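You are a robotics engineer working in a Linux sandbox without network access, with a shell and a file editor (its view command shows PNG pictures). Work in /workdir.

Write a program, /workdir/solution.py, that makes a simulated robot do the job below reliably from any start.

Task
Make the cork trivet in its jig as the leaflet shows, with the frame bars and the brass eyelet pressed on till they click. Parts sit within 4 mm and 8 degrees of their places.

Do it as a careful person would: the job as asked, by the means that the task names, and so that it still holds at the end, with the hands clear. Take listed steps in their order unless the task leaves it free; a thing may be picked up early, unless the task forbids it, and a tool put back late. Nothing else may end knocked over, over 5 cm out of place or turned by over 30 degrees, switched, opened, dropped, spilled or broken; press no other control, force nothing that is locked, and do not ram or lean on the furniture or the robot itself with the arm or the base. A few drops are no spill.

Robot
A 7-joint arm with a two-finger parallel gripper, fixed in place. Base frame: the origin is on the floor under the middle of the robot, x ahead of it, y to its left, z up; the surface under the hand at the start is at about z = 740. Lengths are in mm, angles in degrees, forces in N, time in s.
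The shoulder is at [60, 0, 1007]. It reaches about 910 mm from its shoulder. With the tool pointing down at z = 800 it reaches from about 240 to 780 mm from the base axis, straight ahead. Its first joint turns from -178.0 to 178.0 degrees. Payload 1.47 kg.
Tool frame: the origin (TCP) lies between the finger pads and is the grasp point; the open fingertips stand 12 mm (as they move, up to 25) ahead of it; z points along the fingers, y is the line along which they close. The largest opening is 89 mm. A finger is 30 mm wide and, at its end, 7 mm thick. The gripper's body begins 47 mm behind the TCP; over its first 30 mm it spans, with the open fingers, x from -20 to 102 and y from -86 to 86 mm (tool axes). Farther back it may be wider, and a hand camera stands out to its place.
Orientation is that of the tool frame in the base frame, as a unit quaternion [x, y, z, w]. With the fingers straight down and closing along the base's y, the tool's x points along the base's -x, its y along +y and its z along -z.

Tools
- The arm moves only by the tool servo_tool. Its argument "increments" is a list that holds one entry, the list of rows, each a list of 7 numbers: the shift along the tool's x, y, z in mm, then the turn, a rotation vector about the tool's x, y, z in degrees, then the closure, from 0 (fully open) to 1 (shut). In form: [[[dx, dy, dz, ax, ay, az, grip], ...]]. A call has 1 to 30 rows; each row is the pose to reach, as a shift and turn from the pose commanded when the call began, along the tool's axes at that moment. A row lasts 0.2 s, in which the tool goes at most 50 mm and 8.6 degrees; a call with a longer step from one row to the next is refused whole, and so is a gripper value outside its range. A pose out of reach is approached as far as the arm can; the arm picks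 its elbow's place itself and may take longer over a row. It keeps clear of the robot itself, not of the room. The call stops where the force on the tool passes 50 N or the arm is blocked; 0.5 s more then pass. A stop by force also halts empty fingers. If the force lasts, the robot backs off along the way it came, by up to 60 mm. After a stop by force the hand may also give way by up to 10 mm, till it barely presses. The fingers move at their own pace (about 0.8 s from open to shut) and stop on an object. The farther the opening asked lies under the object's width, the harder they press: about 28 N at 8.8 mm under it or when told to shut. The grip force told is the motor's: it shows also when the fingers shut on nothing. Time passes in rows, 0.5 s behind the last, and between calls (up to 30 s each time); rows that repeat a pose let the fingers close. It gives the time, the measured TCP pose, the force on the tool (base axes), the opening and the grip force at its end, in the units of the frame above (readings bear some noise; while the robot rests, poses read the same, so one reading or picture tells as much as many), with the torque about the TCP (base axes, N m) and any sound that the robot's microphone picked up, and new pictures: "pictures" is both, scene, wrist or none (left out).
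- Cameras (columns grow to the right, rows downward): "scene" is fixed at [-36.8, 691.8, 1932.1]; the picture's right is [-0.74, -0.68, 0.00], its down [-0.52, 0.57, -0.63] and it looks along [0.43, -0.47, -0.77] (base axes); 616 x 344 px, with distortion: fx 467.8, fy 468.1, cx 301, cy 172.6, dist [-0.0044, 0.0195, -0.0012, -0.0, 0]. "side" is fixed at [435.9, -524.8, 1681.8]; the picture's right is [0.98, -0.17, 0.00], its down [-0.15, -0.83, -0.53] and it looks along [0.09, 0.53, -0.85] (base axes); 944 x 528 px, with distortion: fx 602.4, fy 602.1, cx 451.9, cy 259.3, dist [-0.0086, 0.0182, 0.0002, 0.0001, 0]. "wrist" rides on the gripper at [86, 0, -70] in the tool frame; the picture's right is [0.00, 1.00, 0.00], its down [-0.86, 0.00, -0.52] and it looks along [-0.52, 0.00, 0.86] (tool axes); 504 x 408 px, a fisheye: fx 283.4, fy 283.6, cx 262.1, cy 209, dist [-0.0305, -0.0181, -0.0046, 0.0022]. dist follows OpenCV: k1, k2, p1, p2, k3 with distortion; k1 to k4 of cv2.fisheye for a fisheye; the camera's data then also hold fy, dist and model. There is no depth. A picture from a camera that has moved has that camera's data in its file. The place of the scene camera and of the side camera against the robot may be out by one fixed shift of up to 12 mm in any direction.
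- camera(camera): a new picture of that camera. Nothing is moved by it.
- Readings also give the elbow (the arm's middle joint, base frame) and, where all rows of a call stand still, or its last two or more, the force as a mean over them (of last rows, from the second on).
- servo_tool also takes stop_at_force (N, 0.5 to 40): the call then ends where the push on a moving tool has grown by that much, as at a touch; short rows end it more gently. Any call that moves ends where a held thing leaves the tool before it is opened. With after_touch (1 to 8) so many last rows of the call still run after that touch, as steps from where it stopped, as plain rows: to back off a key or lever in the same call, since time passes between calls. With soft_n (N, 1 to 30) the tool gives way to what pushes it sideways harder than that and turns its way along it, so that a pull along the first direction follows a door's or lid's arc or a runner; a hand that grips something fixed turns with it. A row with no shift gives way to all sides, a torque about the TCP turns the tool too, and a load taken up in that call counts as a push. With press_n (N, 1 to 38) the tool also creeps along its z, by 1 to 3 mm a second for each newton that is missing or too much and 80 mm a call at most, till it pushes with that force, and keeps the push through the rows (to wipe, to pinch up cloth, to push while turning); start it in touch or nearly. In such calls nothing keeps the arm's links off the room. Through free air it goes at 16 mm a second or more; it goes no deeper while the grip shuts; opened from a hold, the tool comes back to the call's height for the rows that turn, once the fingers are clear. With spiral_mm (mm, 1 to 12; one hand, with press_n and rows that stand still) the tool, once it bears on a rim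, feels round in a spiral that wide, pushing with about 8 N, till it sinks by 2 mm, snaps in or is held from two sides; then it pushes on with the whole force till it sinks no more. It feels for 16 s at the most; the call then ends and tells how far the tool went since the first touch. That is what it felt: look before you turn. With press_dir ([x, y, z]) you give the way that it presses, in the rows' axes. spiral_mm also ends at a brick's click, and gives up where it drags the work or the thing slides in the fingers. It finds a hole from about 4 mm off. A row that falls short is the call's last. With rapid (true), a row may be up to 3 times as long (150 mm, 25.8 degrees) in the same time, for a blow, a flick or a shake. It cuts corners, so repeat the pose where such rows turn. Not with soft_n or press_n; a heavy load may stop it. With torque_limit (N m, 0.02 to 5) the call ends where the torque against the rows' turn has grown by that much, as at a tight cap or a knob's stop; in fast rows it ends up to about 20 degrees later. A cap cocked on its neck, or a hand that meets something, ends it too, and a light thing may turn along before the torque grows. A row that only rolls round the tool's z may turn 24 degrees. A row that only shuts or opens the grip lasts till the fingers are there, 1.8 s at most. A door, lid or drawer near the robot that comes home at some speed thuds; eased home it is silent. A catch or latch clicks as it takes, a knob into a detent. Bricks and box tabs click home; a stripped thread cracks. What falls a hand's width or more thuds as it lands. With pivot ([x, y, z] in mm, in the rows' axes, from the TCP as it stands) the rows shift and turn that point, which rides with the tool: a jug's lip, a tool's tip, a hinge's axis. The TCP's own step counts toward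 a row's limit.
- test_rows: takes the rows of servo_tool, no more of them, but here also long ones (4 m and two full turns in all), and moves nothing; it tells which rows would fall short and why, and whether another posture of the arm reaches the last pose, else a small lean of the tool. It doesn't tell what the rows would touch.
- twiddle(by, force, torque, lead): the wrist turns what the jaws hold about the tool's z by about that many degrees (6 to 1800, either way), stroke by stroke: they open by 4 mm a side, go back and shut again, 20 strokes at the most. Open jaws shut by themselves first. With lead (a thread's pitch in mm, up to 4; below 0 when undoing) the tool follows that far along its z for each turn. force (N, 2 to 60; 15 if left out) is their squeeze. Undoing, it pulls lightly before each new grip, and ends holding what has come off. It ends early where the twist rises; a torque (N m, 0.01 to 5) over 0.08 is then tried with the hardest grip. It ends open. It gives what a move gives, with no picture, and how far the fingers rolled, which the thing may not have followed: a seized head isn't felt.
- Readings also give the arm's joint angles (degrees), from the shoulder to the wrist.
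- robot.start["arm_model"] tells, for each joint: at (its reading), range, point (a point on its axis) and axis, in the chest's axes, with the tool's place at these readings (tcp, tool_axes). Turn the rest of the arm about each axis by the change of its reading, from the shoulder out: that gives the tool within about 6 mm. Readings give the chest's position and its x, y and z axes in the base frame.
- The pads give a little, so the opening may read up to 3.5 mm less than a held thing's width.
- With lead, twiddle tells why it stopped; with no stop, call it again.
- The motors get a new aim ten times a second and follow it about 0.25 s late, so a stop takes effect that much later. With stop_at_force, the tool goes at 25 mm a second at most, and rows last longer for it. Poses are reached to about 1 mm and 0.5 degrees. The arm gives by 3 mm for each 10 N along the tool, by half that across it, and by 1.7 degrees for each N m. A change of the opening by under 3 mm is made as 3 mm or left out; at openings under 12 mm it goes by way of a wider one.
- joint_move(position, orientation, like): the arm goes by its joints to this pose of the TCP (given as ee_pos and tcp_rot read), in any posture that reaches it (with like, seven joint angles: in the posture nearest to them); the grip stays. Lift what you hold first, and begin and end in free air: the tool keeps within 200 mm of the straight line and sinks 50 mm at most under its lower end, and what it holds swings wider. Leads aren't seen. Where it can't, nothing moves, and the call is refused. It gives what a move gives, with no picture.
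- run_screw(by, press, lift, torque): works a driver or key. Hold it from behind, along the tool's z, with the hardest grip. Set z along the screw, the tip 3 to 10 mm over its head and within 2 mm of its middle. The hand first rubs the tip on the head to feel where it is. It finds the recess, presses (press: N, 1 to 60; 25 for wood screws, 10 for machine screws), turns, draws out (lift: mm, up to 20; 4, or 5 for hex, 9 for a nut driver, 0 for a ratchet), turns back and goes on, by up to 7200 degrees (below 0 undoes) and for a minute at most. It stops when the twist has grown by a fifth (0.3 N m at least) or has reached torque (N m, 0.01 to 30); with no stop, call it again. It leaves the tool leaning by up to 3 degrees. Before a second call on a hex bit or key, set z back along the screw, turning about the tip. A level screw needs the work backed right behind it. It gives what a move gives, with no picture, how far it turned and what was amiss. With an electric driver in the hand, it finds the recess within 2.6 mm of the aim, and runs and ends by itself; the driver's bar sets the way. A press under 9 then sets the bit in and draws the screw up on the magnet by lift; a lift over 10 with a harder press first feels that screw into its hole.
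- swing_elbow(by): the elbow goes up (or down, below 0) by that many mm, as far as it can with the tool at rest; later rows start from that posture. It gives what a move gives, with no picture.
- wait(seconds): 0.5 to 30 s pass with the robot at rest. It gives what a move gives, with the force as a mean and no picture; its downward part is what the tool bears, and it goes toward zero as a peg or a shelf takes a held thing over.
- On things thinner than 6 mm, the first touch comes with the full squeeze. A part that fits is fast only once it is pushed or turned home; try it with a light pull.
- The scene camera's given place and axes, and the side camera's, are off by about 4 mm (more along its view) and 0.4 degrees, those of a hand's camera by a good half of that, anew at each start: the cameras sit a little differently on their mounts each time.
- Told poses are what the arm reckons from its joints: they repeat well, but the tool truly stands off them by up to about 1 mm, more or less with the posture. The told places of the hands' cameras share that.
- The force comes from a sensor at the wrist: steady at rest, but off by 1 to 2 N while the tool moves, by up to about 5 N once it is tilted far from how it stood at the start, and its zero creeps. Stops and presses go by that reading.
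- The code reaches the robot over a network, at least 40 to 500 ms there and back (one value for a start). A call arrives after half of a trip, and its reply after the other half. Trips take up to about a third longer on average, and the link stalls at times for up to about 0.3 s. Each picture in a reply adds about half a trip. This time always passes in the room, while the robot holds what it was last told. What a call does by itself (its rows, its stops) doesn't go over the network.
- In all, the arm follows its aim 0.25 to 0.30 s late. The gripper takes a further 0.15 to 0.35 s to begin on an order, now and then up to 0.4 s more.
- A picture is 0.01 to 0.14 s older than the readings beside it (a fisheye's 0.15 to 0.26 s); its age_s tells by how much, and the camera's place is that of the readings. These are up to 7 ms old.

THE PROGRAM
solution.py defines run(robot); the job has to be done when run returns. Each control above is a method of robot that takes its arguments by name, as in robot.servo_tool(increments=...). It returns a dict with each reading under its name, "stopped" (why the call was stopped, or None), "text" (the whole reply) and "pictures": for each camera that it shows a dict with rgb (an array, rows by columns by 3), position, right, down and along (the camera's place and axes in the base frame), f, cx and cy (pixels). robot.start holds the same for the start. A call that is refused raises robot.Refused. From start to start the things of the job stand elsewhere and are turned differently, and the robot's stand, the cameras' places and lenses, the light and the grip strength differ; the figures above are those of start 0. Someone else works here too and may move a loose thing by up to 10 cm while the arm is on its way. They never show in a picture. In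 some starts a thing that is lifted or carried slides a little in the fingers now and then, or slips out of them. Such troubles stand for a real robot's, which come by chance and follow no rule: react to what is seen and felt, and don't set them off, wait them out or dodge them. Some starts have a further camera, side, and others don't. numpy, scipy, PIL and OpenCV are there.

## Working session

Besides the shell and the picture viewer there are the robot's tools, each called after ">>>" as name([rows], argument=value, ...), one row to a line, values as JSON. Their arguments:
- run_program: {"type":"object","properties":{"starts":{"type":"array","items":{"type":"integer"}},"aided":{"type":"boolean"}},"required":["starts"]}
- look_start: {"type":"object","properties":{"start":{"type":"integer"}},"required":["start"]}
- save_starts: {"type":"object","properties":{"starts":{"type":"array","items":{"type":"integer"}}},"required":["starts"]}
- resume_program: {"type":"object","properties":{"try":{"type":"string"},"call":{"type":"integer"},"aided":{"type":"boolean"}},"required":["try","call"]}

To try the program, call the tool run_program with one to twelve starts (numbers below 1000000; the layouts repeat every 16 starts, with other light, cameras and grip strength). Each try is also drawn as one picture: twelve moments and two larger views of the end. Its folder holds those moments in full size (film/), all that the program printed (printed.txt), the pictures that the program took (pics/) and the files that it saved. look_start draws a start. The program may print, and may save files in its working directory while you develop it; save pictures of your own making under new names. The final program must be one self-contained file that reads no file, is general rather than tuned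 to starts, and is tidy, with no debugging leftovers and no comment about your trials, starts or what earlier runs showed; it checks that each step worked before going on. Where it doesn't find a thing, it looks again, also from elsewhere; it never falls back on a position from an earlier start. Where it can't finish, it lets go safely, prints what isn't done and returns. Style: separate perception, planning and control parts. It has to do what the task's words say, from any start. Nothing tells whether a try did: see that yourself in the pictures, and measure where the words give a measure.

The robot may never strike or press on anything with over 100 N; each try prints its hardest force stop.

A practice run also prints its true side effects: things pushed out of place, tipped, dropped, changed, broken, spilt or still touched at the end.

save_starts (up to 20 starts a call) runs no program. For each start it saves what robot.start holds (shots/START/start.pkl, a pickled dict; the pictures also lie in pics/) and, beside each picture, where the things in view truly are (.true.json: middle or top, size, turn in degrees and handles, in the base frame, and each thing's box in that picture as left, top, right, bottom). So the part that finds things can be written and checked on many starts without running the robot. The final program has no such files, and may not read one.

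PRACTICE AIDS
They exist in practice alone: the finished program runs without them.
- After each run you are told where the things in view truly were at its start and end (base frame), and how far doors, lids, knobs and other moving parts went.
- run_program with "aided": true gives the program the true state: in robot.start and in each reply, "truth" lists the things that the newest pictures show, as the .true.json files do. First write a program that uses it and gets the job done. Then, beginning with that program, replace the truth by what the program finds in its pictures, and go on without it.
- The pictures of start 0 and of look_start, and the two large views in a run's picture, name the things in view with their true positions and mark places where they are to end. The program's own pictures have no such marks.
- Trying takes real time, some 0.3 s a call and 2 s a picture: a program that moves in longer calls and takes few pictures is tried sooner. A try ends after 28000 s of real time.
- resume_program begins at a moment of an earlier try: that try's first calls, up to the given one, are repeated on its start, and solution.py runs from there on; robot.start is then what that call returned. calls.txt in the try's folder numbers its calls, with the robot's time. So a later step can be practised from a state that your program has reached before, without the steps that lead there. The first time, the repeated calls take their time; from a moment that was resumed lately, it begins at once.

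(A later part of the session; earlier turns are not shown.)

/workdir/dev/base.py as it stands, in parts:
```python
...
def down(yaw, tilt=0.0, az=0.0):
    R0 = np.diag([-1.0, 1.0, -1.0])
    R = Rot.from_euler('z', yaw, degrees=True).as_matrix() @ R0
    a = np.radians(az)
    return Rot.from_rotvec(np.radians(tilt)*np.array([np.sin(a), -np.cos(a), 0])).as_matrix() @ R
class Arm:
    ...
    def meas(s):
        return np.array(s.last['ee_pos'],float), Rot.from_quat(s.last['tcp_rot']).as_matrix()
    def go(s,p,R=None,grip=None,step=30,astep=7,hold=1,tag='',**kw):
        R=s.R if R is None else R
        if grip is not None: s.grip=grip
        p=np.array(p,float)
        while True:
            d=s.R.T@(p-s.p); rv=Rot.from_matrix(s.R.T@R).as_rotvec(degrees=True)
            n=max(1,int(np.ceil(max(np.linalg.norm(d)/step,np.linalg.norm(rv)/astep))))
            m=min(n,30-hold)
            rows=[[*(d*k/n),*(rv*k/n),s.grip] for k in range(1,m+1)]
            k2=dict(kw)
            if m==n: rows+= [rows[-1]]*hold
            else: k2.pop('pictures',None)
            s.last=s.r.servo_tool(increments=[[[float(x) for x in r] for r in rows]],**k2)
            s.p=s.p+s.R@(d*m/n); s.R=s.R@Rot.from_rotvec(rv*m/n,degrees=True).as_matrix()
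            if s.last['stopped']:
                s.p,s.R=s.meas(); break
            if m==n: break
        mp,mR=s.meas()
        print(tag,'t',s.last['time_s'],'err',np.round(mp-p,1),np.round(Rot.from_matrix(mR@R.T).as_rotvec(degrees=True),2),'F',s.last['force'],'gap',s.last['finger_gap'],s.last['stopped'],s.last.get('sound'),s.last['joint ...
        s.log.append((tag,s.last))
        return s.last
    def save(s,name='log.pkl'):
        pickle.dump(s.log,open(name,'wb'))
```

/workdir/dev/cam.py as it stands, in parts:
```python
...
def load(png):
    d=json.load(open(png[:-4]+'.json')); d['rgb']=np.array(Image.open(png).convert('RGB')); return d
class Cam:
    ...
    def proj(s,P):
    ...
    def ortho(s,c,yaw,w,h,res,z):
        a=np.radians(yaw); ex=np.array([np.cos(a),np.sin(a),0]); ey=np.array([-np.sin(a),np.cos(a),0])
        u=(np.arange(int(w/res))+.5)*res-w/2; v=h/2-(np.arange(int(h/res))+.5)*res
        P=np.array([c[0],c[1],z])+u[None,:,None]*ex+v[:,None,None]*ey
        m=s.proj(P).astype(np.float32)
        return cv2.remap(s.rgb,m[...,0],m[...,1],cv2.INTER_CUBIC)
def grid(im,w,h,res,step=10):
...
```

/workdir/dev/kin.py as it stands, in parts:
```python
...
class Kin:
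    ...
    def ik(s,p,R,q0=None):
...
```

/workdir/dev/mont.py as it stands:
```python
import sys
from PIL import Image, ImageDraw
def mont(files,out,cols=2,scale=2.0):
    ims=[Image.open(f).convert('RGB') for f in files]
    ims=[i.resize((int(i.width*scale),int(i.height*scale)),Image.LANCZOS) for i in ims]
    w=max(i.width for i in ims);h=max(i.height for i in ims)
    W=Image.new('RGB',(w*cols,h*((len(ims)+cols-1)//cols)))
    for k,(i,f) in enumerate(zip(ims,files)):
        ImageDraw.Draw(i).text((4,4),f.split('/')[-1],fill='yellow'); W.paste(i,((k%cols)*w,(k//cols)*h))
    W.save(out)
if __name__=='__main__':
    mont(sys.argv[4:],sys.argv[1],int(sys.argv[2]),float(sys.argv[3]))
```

```bash
cd /workdir; python3 - <<'E'
s=open('dev/base.py').read()
s=s.replace("""            if s.last['stopped']:
                s.p,s.R=s.meas(); break
""","""            mp,mR=s.meas()
            if s.last['stopped'] or np.linalg.norm(mp-s.p)>8 or Rot.from_matrix(mR@s.R.T).magnitude()>0.04:
                print('   !!',s.last['text'].split('time_s')[0][:300]); s.p,s.R=s.meas(); break
""")
s=s.replace("""    def save(s""","""    def jm(s,K,p,R,tag='jm'):
        q=K.ik(np.array(p,float),R)
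        s.last=s.r.joint_move(position=[float(x) for x in p],orientation=[float(x) for x in Rot.from_matrix(R).as_quat()],like=[float(x) for x in q])
        s.p,s.R=np.array(p,float),R
        print(tag,s.last['time_s'],np.round(q,1),s.last['joint angles'],np.round(s.meas()[0]-p,1))
    def save(s""")
open('dev/base.py','w').write(s)
E
cat dev/base.py dev/kin.py > solution.py; cat >> solution.py <<'E'
def run(robot):
    a=Arm(robot); K=Kin(robot.start)
    a.jm(K,[480,0,1000],down(180))
    b=np.array([635,-17.5,0.])
    def look(c,yaw,z,back,tag,tilt=0):
        R=down(yaw); R=R@Rot.from_euler('y',tilt,degrees=True).as_matrix()
        a.go(np.array([c[0],c[1],z])-down(yaw)[:,0]*back,R,pictures='wrist',tag=tag,hold=3)
    look(b,180,900,10,'b')
    look(b,180,830,10,'b')
    look(b,180,790,10,'b')
    look(b,92,830,10,'b')
    look(b,92,790,10,'b')
    look(b,92,790,-40,'b')
    look(b,30,830,10,'b')
    look(b,135,830,10,'b')
    look(b,225,830,10,'b')
    look(b,272,830,10,'b')
    look(b,272,790,10,'b')
    look(b,272,790,80,'b')
    look(b,180,850,30,'b',15)
    look(b,180,850,0,'b',-15)
    e=[453,225]
    look(e,180,850,30,'e')
    look(e,180,770,40,'e')
    look(e,180,770,0,'e')
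    look(e,180,757,-40,'e')
    look(e,180,850,30,'e')
    c=[486,-142]
    look(c,190,850,30,'c')
    look(c,190,785,30,'c')
    look(c,100,785,0,'c')
    look(c,100,850,30,'c')
    c=[471,-1]
    look(c,146,850,30,'s')
    look(c,146,785,30,'s')
    look(c,236,785,10,'s')
    look(c,236,850,10,'s')
    c=[596,108]
    look(c,173,850,10,'l')
    look(c,173,790,10,'l')
    a.go([596,108,790],grip=0.55,hold=4,tag='pre',pictures='wrist')
    a.go([596,108,770],hold=1,tag='pre')
    a.go([596,108,745],step=3,stop_at_force=5,tag='touch')
    print(a.last['text'])
    a.go(a.p+[0,0,1],hold=2,tag='up')
    a.go(a.p,grip=1,hold=5,tag='grip',pictures='wrist')
    print(a.last['text'])
    a.go(a.p+[0,0,60],hold=3,tag='up',pictures='wrist')
    print(a.last['text'])
    a.save()
E
```

```text
(no output)
```

>>> run_program(starts=[2])

```text
start 2: the program ran to its end; ended at 93 s after 36 calls; force stops 0; side effects: trivet long0 is still touched; picture: runs/004_start2/film.png
truly, at the start (base frame, mm): red stained cork middle [517.0, -214.0, 752.0], turned -83.0 degrees; red stained cork middle [621.0, -316.0, 752.0], turned -108.0 degrees; red stained cork middle [688.0, -319.0, 752.0], turned -83.0 degrees; red stained cork middle [748.0, -234.0, 752.0], turned -75.0 degrees; plain cork middle [563.0, -382.0, 752.0], turned -83.0 degrees; plain cork middle [486.0, -142.0, 752.0], turned -80.0 degrees; plain cork middle [621.0, -236.0, 752.0], turned -83.0 degrees; plain cork middle [757.0, -327.0, 752.0], turned -92.0 degrees; long frame bar middle [596.0, 108.0, 748.0], turned -7.0 degrees; short frame bar middle [728.0, 232.0, 748.0], turned 73.0 degrees; long frame bar middle [462.0, 377.0, 748.0], turned 25.0 degrees; short frame bar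 middle [471.0, -1.0, 748.0], turned -34.0 degrees; brass eyelet middle [453.0, 225.0, 748.0], turned 80.0 degrees; trivet board middle [636.0, -46.0, 751.0], turned -88.0 degrees
truly, at the end (base frame, mm): red stained cork middle [517.0, -214.0, 752.0], turned -83.0 degrees; red stained cork middle [621.0, -316.0, 752.0], turned -108.0 degrees; red stained cork middle [688.0, -319.0, 752.0], turned -83.0 degrees; red stained cork middle [748.0, -234.0, 752.0], turned -75.0 degrees; plain cork middle [563.0, -382.0, 752.0], turned -83.0 degrees; plain cork middle [486.0, -142.0, 752.0], turned -80.0 degrees; plain cork middle [621.0, -236.0, 752.0], turned -83.0 degrees; plain cork middle [757.0, -327.0, 752.0], turned -92.0 degrees; long frame bar middle [595.0, 108.0, 808.0], turned -7.0 degrees; short frame bar middle [728.0, 232.0, 748.0], turned 73.0 degrees; long frame bar middle [462.0, 377.0, 748.0], turned 25.0 degrees; short frame bar middle [471.0, -1.0, 748.0], turned -34.0 degrees; brass eyelet middle [453.0, 225.0, 748.0], turned 80.0 degrees; trivet board middle [636.0, -46.0, 751.0], turned -88.0 degrees; trivet leaflet middle [899.0, -117.0, 873.0], turned -94.0 degrees
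.1] [-0.11  0.01 -0.22] F [-0.5, -0.3, -0.1] gap 88.9 None None [23.4, 27.3, -12.4, 112.4, 8.4, 41.2, 13.2]
pre t 84.0 err [ 0.  -0.2  0.2] [-0.11  0.01 -0.22] F [-0.2, -0.3, 0.0] gap 39.5 None None [22.8, 28.8, -12.3, 109.8, 8.6, 42.3, 12.7]
pre t 85.2 err [-0.2  0.2  0.1] [-0.11  0.12 -0.22] F [-0.5, -0.2, -0.1] gap 39.5 None None [22.4, 31.1, -11.7, 110.0, 9.3, 39.8, 12.3]
   !! 
touch t 86.8 err [ 0.2  0.7 19.4] [-0.11  0.12 -0.22] F [-0.7, 0.0, 0.2] gap 39.5 stopped in row 5: the force on the tool changed by as much as was asked; the commanded pose now lies on the row's line, as far along as the tool got None [22.2, 31.9, -11.5, 109.9, 9.5, 39.2, 12.2]
time_s: 86.8
ee_pos: [596.2, 108.7, 764.4]
tcp_rot: [0.998, -0.063, -0.001, 0.001]
force: [-0.7, 0.0, 0.2]
torque: [0.0, -0.11, 0.0]
finger_gap: 39.5
grip_force: 0.0
joint angles: [22.2, 31.9, -11.5, 109.9, 9.5, 39.2, 12.2]
elbow: [248.0, 64.9, 1229.1]
joints allow a turn about the tool's z of: [190.0, -230.0]
chest position: [-0.1, 0.1, 1007.1]
chest axes: [[1.0, 0.0, 0.0], [0.0, 1.0, 0.0], [0.0, 0.0, 1.0]]
stopped in row 5: the force on the tool changed by as much as was asked; the commanded pose now lies on the row's line, as far along as the tool got
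up t 88.2 err [-0.4 -1.  -0.1] [0. 0. 0.] F [-0.5, -0.3, 0.3] gap 39.5 None None [22.2, 31.6, -11.5, 110.1, 9.4, 39.2, 12.2]
grip t 90.7 err [-0.4 -1.   0. ] [0. 0. 0.] F [-0.5, -0.3, 0.3] gap 17.9 None None [22.2, 31.6, -11.5, 110.1, 9.4, 39.3, 12.2]
time_s: 90.7
ee_pos: [595.8, 107.7, 765.4]
tcp_rot: [0.998, -0.063, -0.001, 0.001]
force: [-0.5, -0.3, 0.3]
mean force: [-0.4, -0.26, 0.46]
torque: [0.04, -0.08, 0.0]
finger_gap: 17.9
grip_force: 27.8
joint angles: [22.2, 31.6, -11.5, 110.1, 9.4, 39.3, 12.2]
elbow: [247.1, 65.0, 1228.7]
joints allow a turn about the tool's z of: [190.0, -230.0]
chest position: [-0.1, 0.1, 1007.1]
chest axes: [[1.0, 0.0, 0.0], [0.0, 1.0, 0.0], [0.0, 0.0, 1.0]]
up t 92.5 err [-0.7 -0.4 -0.2] [0. 0. 0.] F [-0.5, 0.0, -0.4] gap 17.9 None None [23.0, 25.0, -12.7, 109.0, 7.2, 46.8, 13.7]
time_s: 92.5
ee_pos: [595.5, 108.3, 825.2]
tcp_rot: [0.998, -0.063, -0.001, 0.001]
force: [-0.5, 0.0, -0.4]
mean force: [-0.52, -0.2, -0.24]
torque: [-0.01, -0.09, 0.0]
finger_gap: 17.9
grip_force: 27.3
joint angles: [23.0, 25.0, -12.7, 109.0, 7.2, 46.8, 13.7]
elbow: [221.0, 56.1, 1251.1]
joints allow a turn about the tool's z of: [190.0, -230.0]
chest position: [-0.1, 0.1, 1007.1]
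chest axes: [[1.0, 0.0, 0.0], [0.0, 1.0, 0.0], [0.0, 0.0, 1.0]]
```

```bash
cd /workdir; cut -c1-200 runs/004_start2/printed.txt | head -32 | sed 's/None None//; s/F \[.*gap 88.9//'; p=runs/004_start2/pics; ls $p/*wrist.png | xargs -n1 basename | tr '\n' ' '
```

```text
jm 3.5 [ -0.  -10.6   0.  122.9   0.   67.7  -0. ] [1.0, -10.6, -1.1, 122.8, -0.2, 67.8, 0.3] [ 0.1 -0.8  0.2]
b t 6.0 err [-0.1 -0.3 -0.5] [0. 0. 0.]   [-0.2, 21.6, -1.9, 100.0, 0.8, 58.4, -2.3]
b t 8.1 err [-0.7  0.3 -0.4] [0. 0. 0.]   [-0.2, 27.1, -1.7, 104.2, 1.0, 48.8, -2.4]
b t 9.9 err [-0.1  0.   0. ] [0. 0. 0.]   [-0.4, 31.1, -1.6, 105.1, 1.2, 43.7, -2.5]
b t 13.9 err [-0.5 -0.1  0.1] [-0.24 -0.09 -0.06]   [15.0, 29.9, -18.1, 101.5, 11.3, 50.3, 80.0]
b t 15.7 err [-0.1  0.2  0. ] [-0.24 -0.09 -0.06]   [14.3, 33.9, -17.0, 102.5, 12.9, 45.4, 79.0]
b t 17.5 err [-0.4 -0.   0.1] [-0.24 -0.09 -0.06]   [9.7, 34.7, -17.5, 101.3, 13.5, 46.0, 73.7]
b t 20.7 err [ 0.5  0.2 -0.1] [0.   0.   0.13]   [23.6, 34.1, -29.6, 98.1, 20.3, 53.1, 135.8]
b t 25.1 err [ 0.4  0.3 -0.3] [-0.19 -0.17 -0.03]   [8.6, 28.1, -10.9, 103.3, 6.6, 49.2, 39.6]
b t 29.1 err [-0.   0.2  0.2] [-0.04  0.11  0.03]   [-6.6, 27.9, 4.7, 102.9, -2.9, 49.5, -45.5]
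b t 31.9 err [ 0.3 -0.  -0.1] [-0.08 -0.08 -0.06]   [-14.0, 29.6, 13.0, 101.0, -8.4, 50.3, -89.2]
b t 33.7 err [-0.1 -0.3 -0.1] [-0.16 -0.   -0.06]   [-13.5, 33.5, 12.2, 102.2, -9.6, 45.3, -88.5]
b t 35.7 err [-0.4 -0.  -0.1] [-0.16 -0.   -0.06]   [-19.3, 35.1, 11.3, 99.4, -9.0, 46.4, -95.8]
b t 39.9 err [ 0.3  0.1 -0.3] [-0.34 -0.06 -0.04]   [0.6, 14.8, -2.4, 124.4, 1.7, 25.8, -3.1]
b t 42.3 err [ 0.2 -0.3 -0.1] [-0.23  0.06  0.03]   [0.2, 39.6, -2.4, 78.3, 0.9, 77.1, -2.3]
e t 45.9 err [-0.4 -0.2 -0.2] [ 0.11 -0.11  0.  ]   [21.6, 2.0, 10.1, 135.8, -0.4, 42.1, 32.1]
e t 48.0 err [ 0.  -0.3  0. ] [ 0.11 -0.    0.  ]   [22.4, 12.2, 9.6, 139.9, -4.2, 28.0, 35.5]
e t 49.8 err [-0.3 -0.1  0.2] [ 0.11 -0.11  0.  ]   [21.0, 17.0, 8.4, 132.5, -4.7, 30.6, 33.2]
e t 51.6 err [-0.3 -0.5  0.4] [ 0.11 -0.    0.  ]   [20.0, 23.8, 7.3, 124.6, -5.4, 31.8, 31.2]
e t 53.8 err [ 0.2  0.3 -0.2] [ 0.11 -0.    0.  ]   [21.0, 2.2, 10.8, 135.6, -0.5, 42.1, 32.1]
c t 57.8 err [-0.3 -0.2 -0.1] [ 0.11  0.01 -0.02]   [-3.7, 1.4, -16.7, 136.5, 0.8, 42.1, -31.0]
c t 59.9 err [-0.5 -0.4  0.2] [ 0.12 -0.1  -0.02]   [-4.5, 10.7, -15.6, 138.7, 5.8, 31.1, -34.7]
c t 63.9 err [-0.2  0.   0.2] [ 0.01 -0.16  0.23]   [8.1, 15.8, -26.0, 133.0, 12.8, 33.2, 52.0]
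c t 65.9 err [-0.2 -0.3 -0.1] [ 0.01 -0.16  0.23]   [12.8, 3.9, -27.9, 134.0, 2.9, 42.4, 62.6]
s t 68.7 err [-0.4  0.3 -0.5] [ 0.07  0.22 -0.08]   [21.1, -5.3, -18.7, 143.8, -2.5, 41.4, 38.4]
s t 70.7 err [-0.2 -0.1 -0.2] [ 0.07  0.22 -0.08]   [20.9, 5.2, -18.2, 146.1, 3.4, 29.1, 34.0]
s t 74.7 err [-0.2 -0.   0.3] [-0.26 -0.01  0.05]   [9.9, 7.8, -10.9, 142.4, 2.5, 30.0, -59.0]
s t 76.7 err [-0.2 -0.2 -0.1] [-0.26 -0.01  0.05]   [9.9, -1.6, -11.2, 140.0, -0.8, 41.7, -56.6]
l t 80.2 err [-0.1 -0.1 -0.1] [-0.11  0.12  0.35]   [24.4, 21.2, -13.8, 110.3, 6.4, 49.4, 14.0]
l t 82.2 err [-0.2  0.2 -0.1] [-0.11  0.01 -0.22]   [23.4, 27.3, -12.4, 112.4, 8.4, 41.2, 13.2]
pre t 84.0 err [ 0.  -0.2  0.2] [-0.11  0.01 -0.22] F [-0.2, -0.3, 0.0] gap 39.5  [22.8, 28.8, -12.3, 109.8, 8.6, 42.3, 12.7]
pre t 85.2 err [-0.2  0.2  0.1] [-0.11  0.12 -0.22] F [-0.5, -0.2, -0.1] gap 39.5  [22.4, 31.1, -11.7, 110.0, 9.3, 39.8, 12.3]
000_wrist.png 002_wrist.png 004_wrist.png 005_wrist.png 006_wrist.png 008_wrist.png 009_wrist.png 010_wrist.png 012_wrist.png 013_wrist.png 015_wrist.png 016_wrist.png 017_wrist.png 019_wrist.png 020_wrist.png 022_wrist.png 023_wrist.png 025_wrist.png 026_wrist.png 027_wrist.png 029_wrist.png 030_wrist.png 032_wrist.png 033_wrist.png 035_wrist.png 036_wrist.png 037_wrist.png 039_wrist.png 040_wrist.png 042_wrist.png 043_wrist.png 048_wrist.png 050_wrist.png 
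```

```bash
cd /workdir; p=runs/004_start2/pics; python3 dev/mont.py v.png 3 1.3 $p/023_wrist.png $p/026_wrist.png $p/030_wrist.png $p/036_wrist.png $p/037_wrist.png $p/043_wrist.png $p/048_wrist.png $p/050_wrist.png $p/004_wrist.png
```

```text
(no output)
```

View /workdir/v.png

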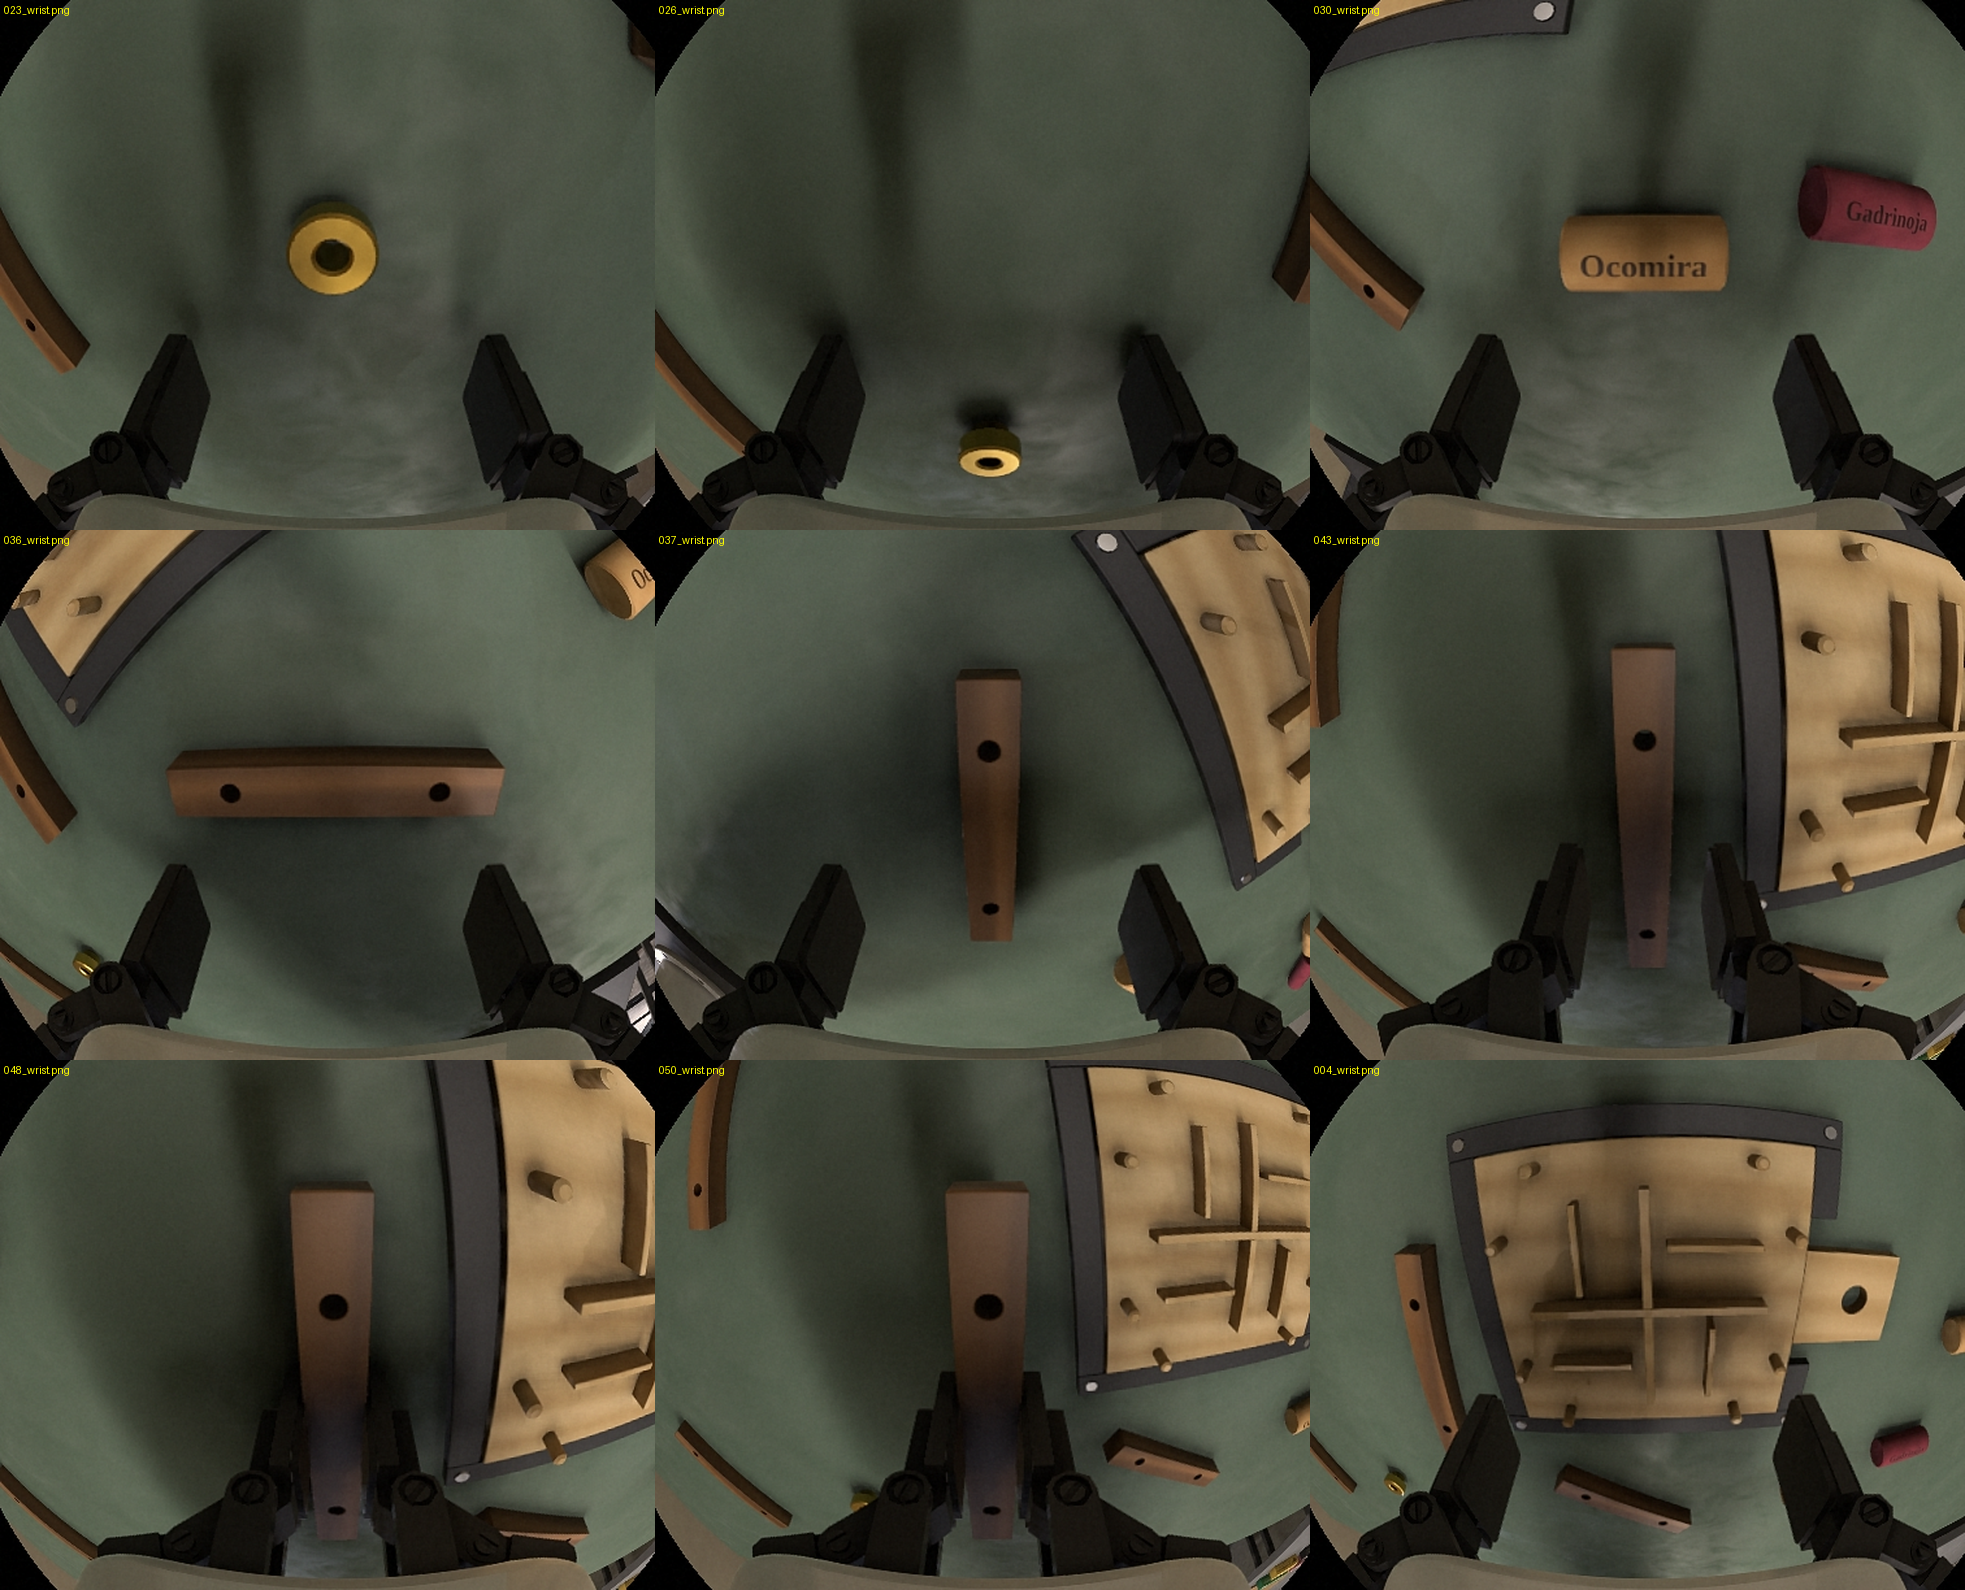

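```bash
cd /workdir; cat > dev/ba.py <<'E'
import sys; sys.path.insert(0,'dev')
from cam import *
from scipy.spatial.transform import Rotation as Rot
from scipy.optimize import least_squares
from scipy.ndimage import map_coordinates, gaussian_filter1d
log=pickle.load(open('runs/004_start2/log.pkl','rb'))
pics=[r['pictures']['wrist'] for t,r in log if t=='b']
def cam(d,m):
    C=Cam(d); C.p=C.p+C.R@m[:3]; C.R=C.R@Rot.from_rotvec(m[3:6],degrees=True).as_matrix(); return C
names=['x','y','yaw','a','h','tu','tw','hu','hr','su','sz','sr','ribh','ribw','srh','srw','sru','pl','ps','pv','pz','pr','th']
g0=dict(x=635,y=-17.5,yaw=-88.3,a=73,h=750,tu=130,tw=25,hu=105,hr=7.7,su=81,sz=749,sr=3,ribh=761,ribw=2,srh=760,srw=1.2,sru=28.5,pl=45.5,ps=33.5,pv=64,pz=763,pr=2.6,th=750)
def model(g):
    P=[];N=[];K=[]
    def line(p,q,n,z,k,m=10):
        for t in np.linspace(0,1,m): P.append([*(np.array(p)*(1-t)+np.array(q)*t),z]);N.append([*n,0]);K.append(k)
    def circ(c,r,z,s,k,m=12):
        for t in np.arange(m)*2*np.pi/m: P.append([c[0]+r*np.cos(t),c[1]+r*np.sin(t),z]);N.append([s*np.cos(t),s*np.sin(t),0]);K.append(k)
    a=g['a']
    for s in (1,-1):
        line((-70,s*a),(70,s*a),(0,s),g['h'],'edge',20); line((a,s*44),(a,s*70),(1,0),g['h'],'edge',5)
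        line((80,s*g['tw']),(126,s*g['tw']),(0,s),g['th'],'edge')
        for t in (1,-1):
            circ((s*g['su'],t*g['su']),g['sr'],g['sz'],1,'screw')
            circ((s*g['pl'],t*g['pv']),g['pr'],g['pz'],1,'peg'); circ((s*g['pv'],t*g['ps']),g['pr'],g['pz'],1,'peg')
            line((t*8,s*g['ribw']),(t*50,s*g['ribw']),(0,s),g['ribh'],'rib',5); line((s*g['ribw'],t*8),(s*g['ribw'],t*50),(s,0),g['ribh'],'rib',5)
            line((t*12,t*g['sru']+s*g['srw']),(t*46,t*g['sru']+s*g['srw']),(0,s),g['srh'],'rib',5)
            line((t*g['sru']+s*g['srw'],-t*12),(t*g['sru']+s*g['srw'],-t*46),(s,0),g['srh'],'rib',5)
    line((-a,-70),(-a,70),(-1,0),g['h'],'edge',20); line((g['tu'],-22),(g['tu'],22),(1,0),g['th'],'edge')
    circ((g['hu'],0),g['hr'],g['th'],-1,'hole',24)
    R=Rot.from_euler('z',g['yaw'],degrees=True).as_matrix()
    return np.array(P)@R.T+[g['x'],g['y'],0],np.array(N)@R.T,np.array(K)
x=np.r_[[g0[n] for n in names],np.zeros(6)]
for w in (6,4,3,2,1.5,1.5):
    P,N,K=model(dict(zip(names,x))); obs=[]
    for d in pics:
        C=cam(d,x[-6:]); p=C.proj(P); T=np.cross(N,[0,0,1]); t=C.proj(P+.1*T)-p; t/=np.linalg.norm(t,axis=1)[:,None]+1e-9
        n=np.c_[-t[:,1],t[:,0]]; n*=np.sign(((C.proj(P+.1*N)-p)*n).sum(1))[:,None]
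        ww=w
        s=np.arange(-ww-1,ww+1.01,.25); q=p[:,None]+s[None,:,None]*n[:,None]
        L=C.rgb[...,0].astype(float); v=map_coordinates(L,[q[...,1],q[...,0]],order=3,cval=0)
        gr=-gaussian_filter1d(v,2,axis=1,order=1)*4; i=gr[:,4:-4].argmax(1)+4; r=np.arange(len(i))
        a_,b_,c_=gr[r,i-1],gr[r,i],gr[r,i+1]; off=s[i]+.25*np.clip((a_-c_)/(2*(a_-2*b_+c_)-1e-9),-1,1)
        ok=(b_>6)&(b_>=a_)&(b_>=c_)&(p[:,0]>8)&(p[:,0]<496)&(p[:,1]>8)&(p[:,1]<370)&~((p[:,1]>250)&(abs(p[:,0]-C.cx)>90))
        ok&=(K!='edge')|(((C.p-P)*N).sum(1)<0)
        if w>3: ok&=(K=='edge')|(K=='hole')|(K=='screw')
        obs.append((ok,(p+off[:,None]*n)[ok],n[ok]))
    def f(x):
        P,_,_=model(dict(zip(names,x))); m=x[-6:]
        r=[((cam(d,m).proj(P[ok])-q)*n).sum(1) for d,(ok,q,n) in zip(pics,obs)]
        return np.r_[np.concatenate(r),0.1*(x[:-6]-[g0[n] for n in names]),m[:3]*.2,m[3:]*1]
    S=least_squares(f,x,loss='soft_l1',f_scale=.3); x=S.x
    print(w,len(S.fun),np.median(abs(S.fun)).round(3))
print({n:round(float(v),2) for n,v in zip(names,x)},x[-6:].round(2))
P,_,K=model(dict(zip(names,x)))
for d,(ok,q,n) in zip(pics,obs):
    def f2(e):
        C=cam(d,x[-6:]); c=np.array([x[0],x[1],750]); Q=(P[ok]-c)@Rot.from_rotvec([0,0,e[3]],degrees=True).as_matrix().T+c+e[:3]
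        return ((C.proj(Q)-q)*n).sum(1)
    S=least_squares(f2,np.zeros(4),loss='soft_l1',f_scale=.3); print(ok.sum(),S.x.round(2),np.median(abs(S.fun)).round(2))
pickle.dump(x[-6:],open('dev/m2.pkl','wb'))
E
python3 dev/ba.py
```

```text
6 1690 0.19
4 1677 0.173
3 3741 0.284
2 3734 0.281
1.5 3616 0.266
1.5 3594 0.263
{'x': 635.52, 'y': -17.72, 'yaw': -88.44, 'a': 72.82, 'h': 748.9, 'tu': 129.79, 'tw': 24.83, 'hu': 104.92, 'hr': 7.98, 'su': 80.79, 'sz': 748.17, 'sr': 3.03, 'ribh': 759.94, 'ribw': 1.87, 'srh': 759.88, 'srw': 1.32, 'sru': 28.53, 'pl': 44.76, 'ps': 32.8, 'pv': 64.45, 'pz': 762.05, 'pr': 2.56, 'th': 749.14} [-0.64 -0.77  2.3   0.14  0.21  0.  ]
285 [-0.01  0.09 -0.13  0.01] 0.21
267 [ 0.06 -0.04  0.04  0.03] 0.21
214 [-0.06 -0.15  0.03  0.05] 0.2
233 [-0.07 -0.03 -0.02  0.02] 0.21
194 [-0.08 -0.01  0.03  0.03] 0.22
220 [0.08 0.05 0.09 0.  ] 0.2
297 [-0.19  0.08 -0.12  0.01] 0.2
303 [ 0.23  0.05  0.17 -0.03] 0.14
260 [-0.15  0.17 -0.05 -0.04] 0.14
252 [ 0.09 -0.04 -0.21 -0.04] 0.17
238 [ 0.1  -0.06  0.04 -0.01] 0.22
220 [-0.04 -0.41 -0.07 -0.04] 0.21
289 [ 0.03  0.08 -0.24  0.05] 0.22
293 [ 0.14 -0.03  0.09  0.05] 0.23
```

```bash
cd /workdir; cat > dev/t.py <<'E'
import sys; sys.path.insert(0,'dev')
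from cam import *
from scipy.spatial.transform import Rotation as Rot
log=pickle.load(open('runs/004_start2/log.pkl','rb')); m=pickle.load(open('dev/m2.pkl','rb'))
def cam(d):
    C=Cam(d); C.p=C.p+C.R@m[:3]; C.R=C.R@Rot.from_rotvec(m[3:6],degrees=True).as_matrix(); return C
def holes(C,c,yaw,z,hs):
    out=[]
    for s in (1,-1):
        a=np.radians(yaw); cc=np.array(c)+s*hs*np.array([np.cos(a),np.sin(a)])
        im=C.ortho(cc,0,12,12,.1,z)[...,0].astype(float)
        th=(np.percentile(im,10)+np.percentile(im,60))/2; mk=(im<th).astype(np.uint8)
        n,l,st,ce=cv2.connectedComponentsWithStats(mk); k=l[60,60]
        out.append((cc[0]+(ce[k][0]+.5)*.1-6,cc[1]+6-(ce[k][1]+.5)*.1,2*np.sqrt(st[k,4]/np.pi)*.1))
    o=np.array(out); return o.mean(0).round(2),(np.linalg.norm(o[0,:2]-o[1,:2])/2).round(2)
for t,r in log:
    if 'wrist' not in r.get('pictures',{}): continue
    C=cam(r['pictures']['wrist'])
    for z in (755,756):
        if t=='s': print(t,z,holes(C,(471,-1),56,z,33))
        if t in('l','pre'): print(t,z,holes(C,(596,108),-7,z,45))
B=[cam(r['pictures']['wrist']) for t,r in log if t=='b']
a=np.radians(-88.44); R=np.array([[np.cos(a),-np.sin(a)],[np.sin(a),np.cos(a)]]); c=np.array([635.52,-17.72])
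rows=[]
for uv in ((44.8,64),(-44.8,64),(44.8,-64),(-44.8,-64),(64,32.8),(-64,32.8),(64,-32.8),(-64,-32.8)):
    w=c+R@uv; Bs=sorted(B,key=lambda C:np.linalg.norm(C.p[:2]-w)/(C.p[2]-760)+(C.p[2]-760)/600)[:2]
    col=[]
    for C in Bs:
        im=C.ortho(w,-88.44,14,14,.07,762.05); cv2.circle(im,(100,100),int(2.6/.07),(0,255,255),1); col.append(im)
    rows.append(np.vstack(col))
E_=[cam(r['pictures']['wrist']) for t,r in log if t=='e']
e=np.hstack([grid(C.ortho((453,225),0,40,40,.1,756),40,40,.1,5) for C in E_[:4]])
Image.fromarray(np.vstack([np.hstack(rows),e])).save('v.png')
E
python3 dev/t.py
```

```text
s 755 (array([ 4.6989e+02, -3.7000e-01,  6.8200e+00]), np.float64(33.28))
s 756 (array([470.17,  -0.57,   6.77]), np.float64(33.08))
s 755 (array([ 4.6993e+02, -2.6000e-01,  6.9900e+00]), np.float64(33.35))
s 756 (array([470.4 ,  -0.6 ,   6.87]), np.float64(33.02))
s 755 (array([470.12,  -1.1 ,   6.79]), np.float64(33.29))
s 756 (array([470.57,  -0.48,   6.72]), np.float64(32.95))
s 755 (array([470.02,  -0.81,   6.74]), np.float64(33.12))
s 756 (array([ 4.7029e+02, -4.4000e-01,  6.6900e+00]), np.float64(32.92))
l 755 (array([595.02, 108.13,   6.76]), np.float64(45.28))
l 756 (array([595.48, 108.07,   6.73]), np.float64(45.01))
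l 755 (array([594.53, 107.7 ,   6.98]), np.float64(45.52))
l 756 (array([595.26, 107.61,   6.91]), np.float64(45.08))
pre 755 (array([594.56, 108.07,   6.82]), np.float64(45.42))
pre 756 (array([595.38, 107.95,   6.74]), np.float64(44.98))Traceback (most recent call last):
  File "/workdir/dev/t.py", line 33, in <module>
    Image.fromarray(np.vstack([np.hstack(rows),e])).save('v.png')
                    ~~~~~~~~~^^^^^^^^^^^^^^^^^^^^^
    return _nx.concatenate(arrs, 0, dtype=dtype, casting=casting)
           ~~~~~~~~~~~~~~~^^^^^^^^^^^^^^^^^^^^^^^^^^^^^^^^^^^^^^^
ValueError: all the input array dimensions except for the concatenation axis must match exactly, but along dimension 1, the array at index 0 has size 1592 and the array at index 1 has size 1600
```

View /workdir/v.png

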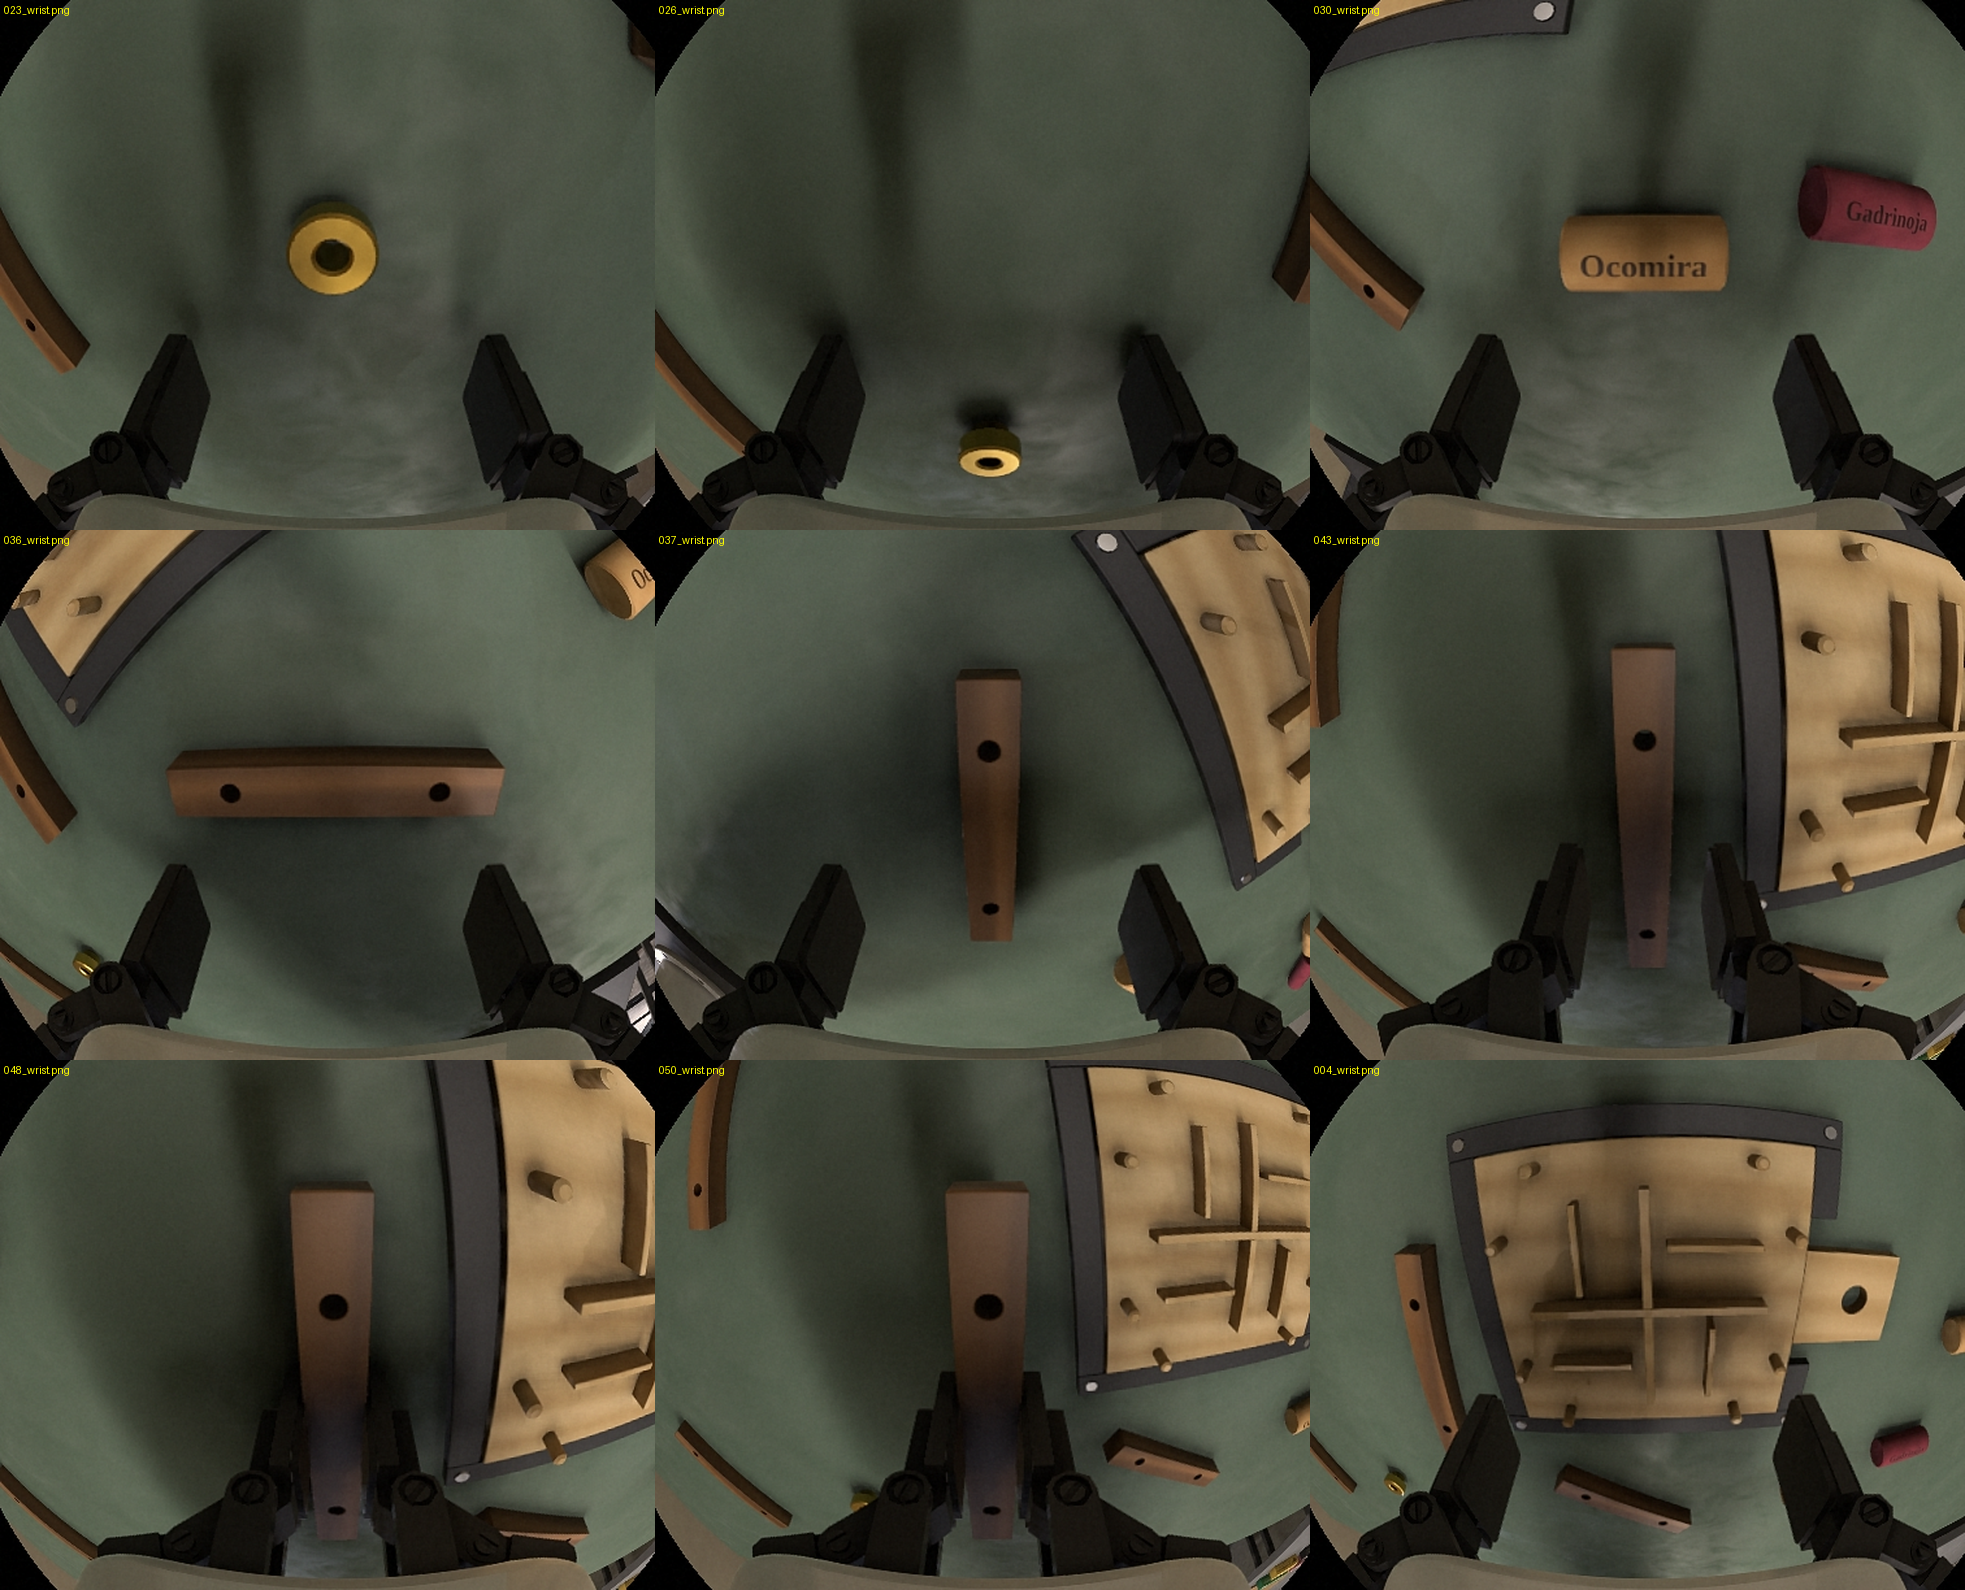

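```bash
cd /workdir; sed -i 's/np.vstack(\[np.hstack(rows),e\])/np.vstack([np.hstack(rows),e[:,:1592]])/' dev/t.py; python3 dev/t.py >/dev/null && echo ok
```

```text
ok
```

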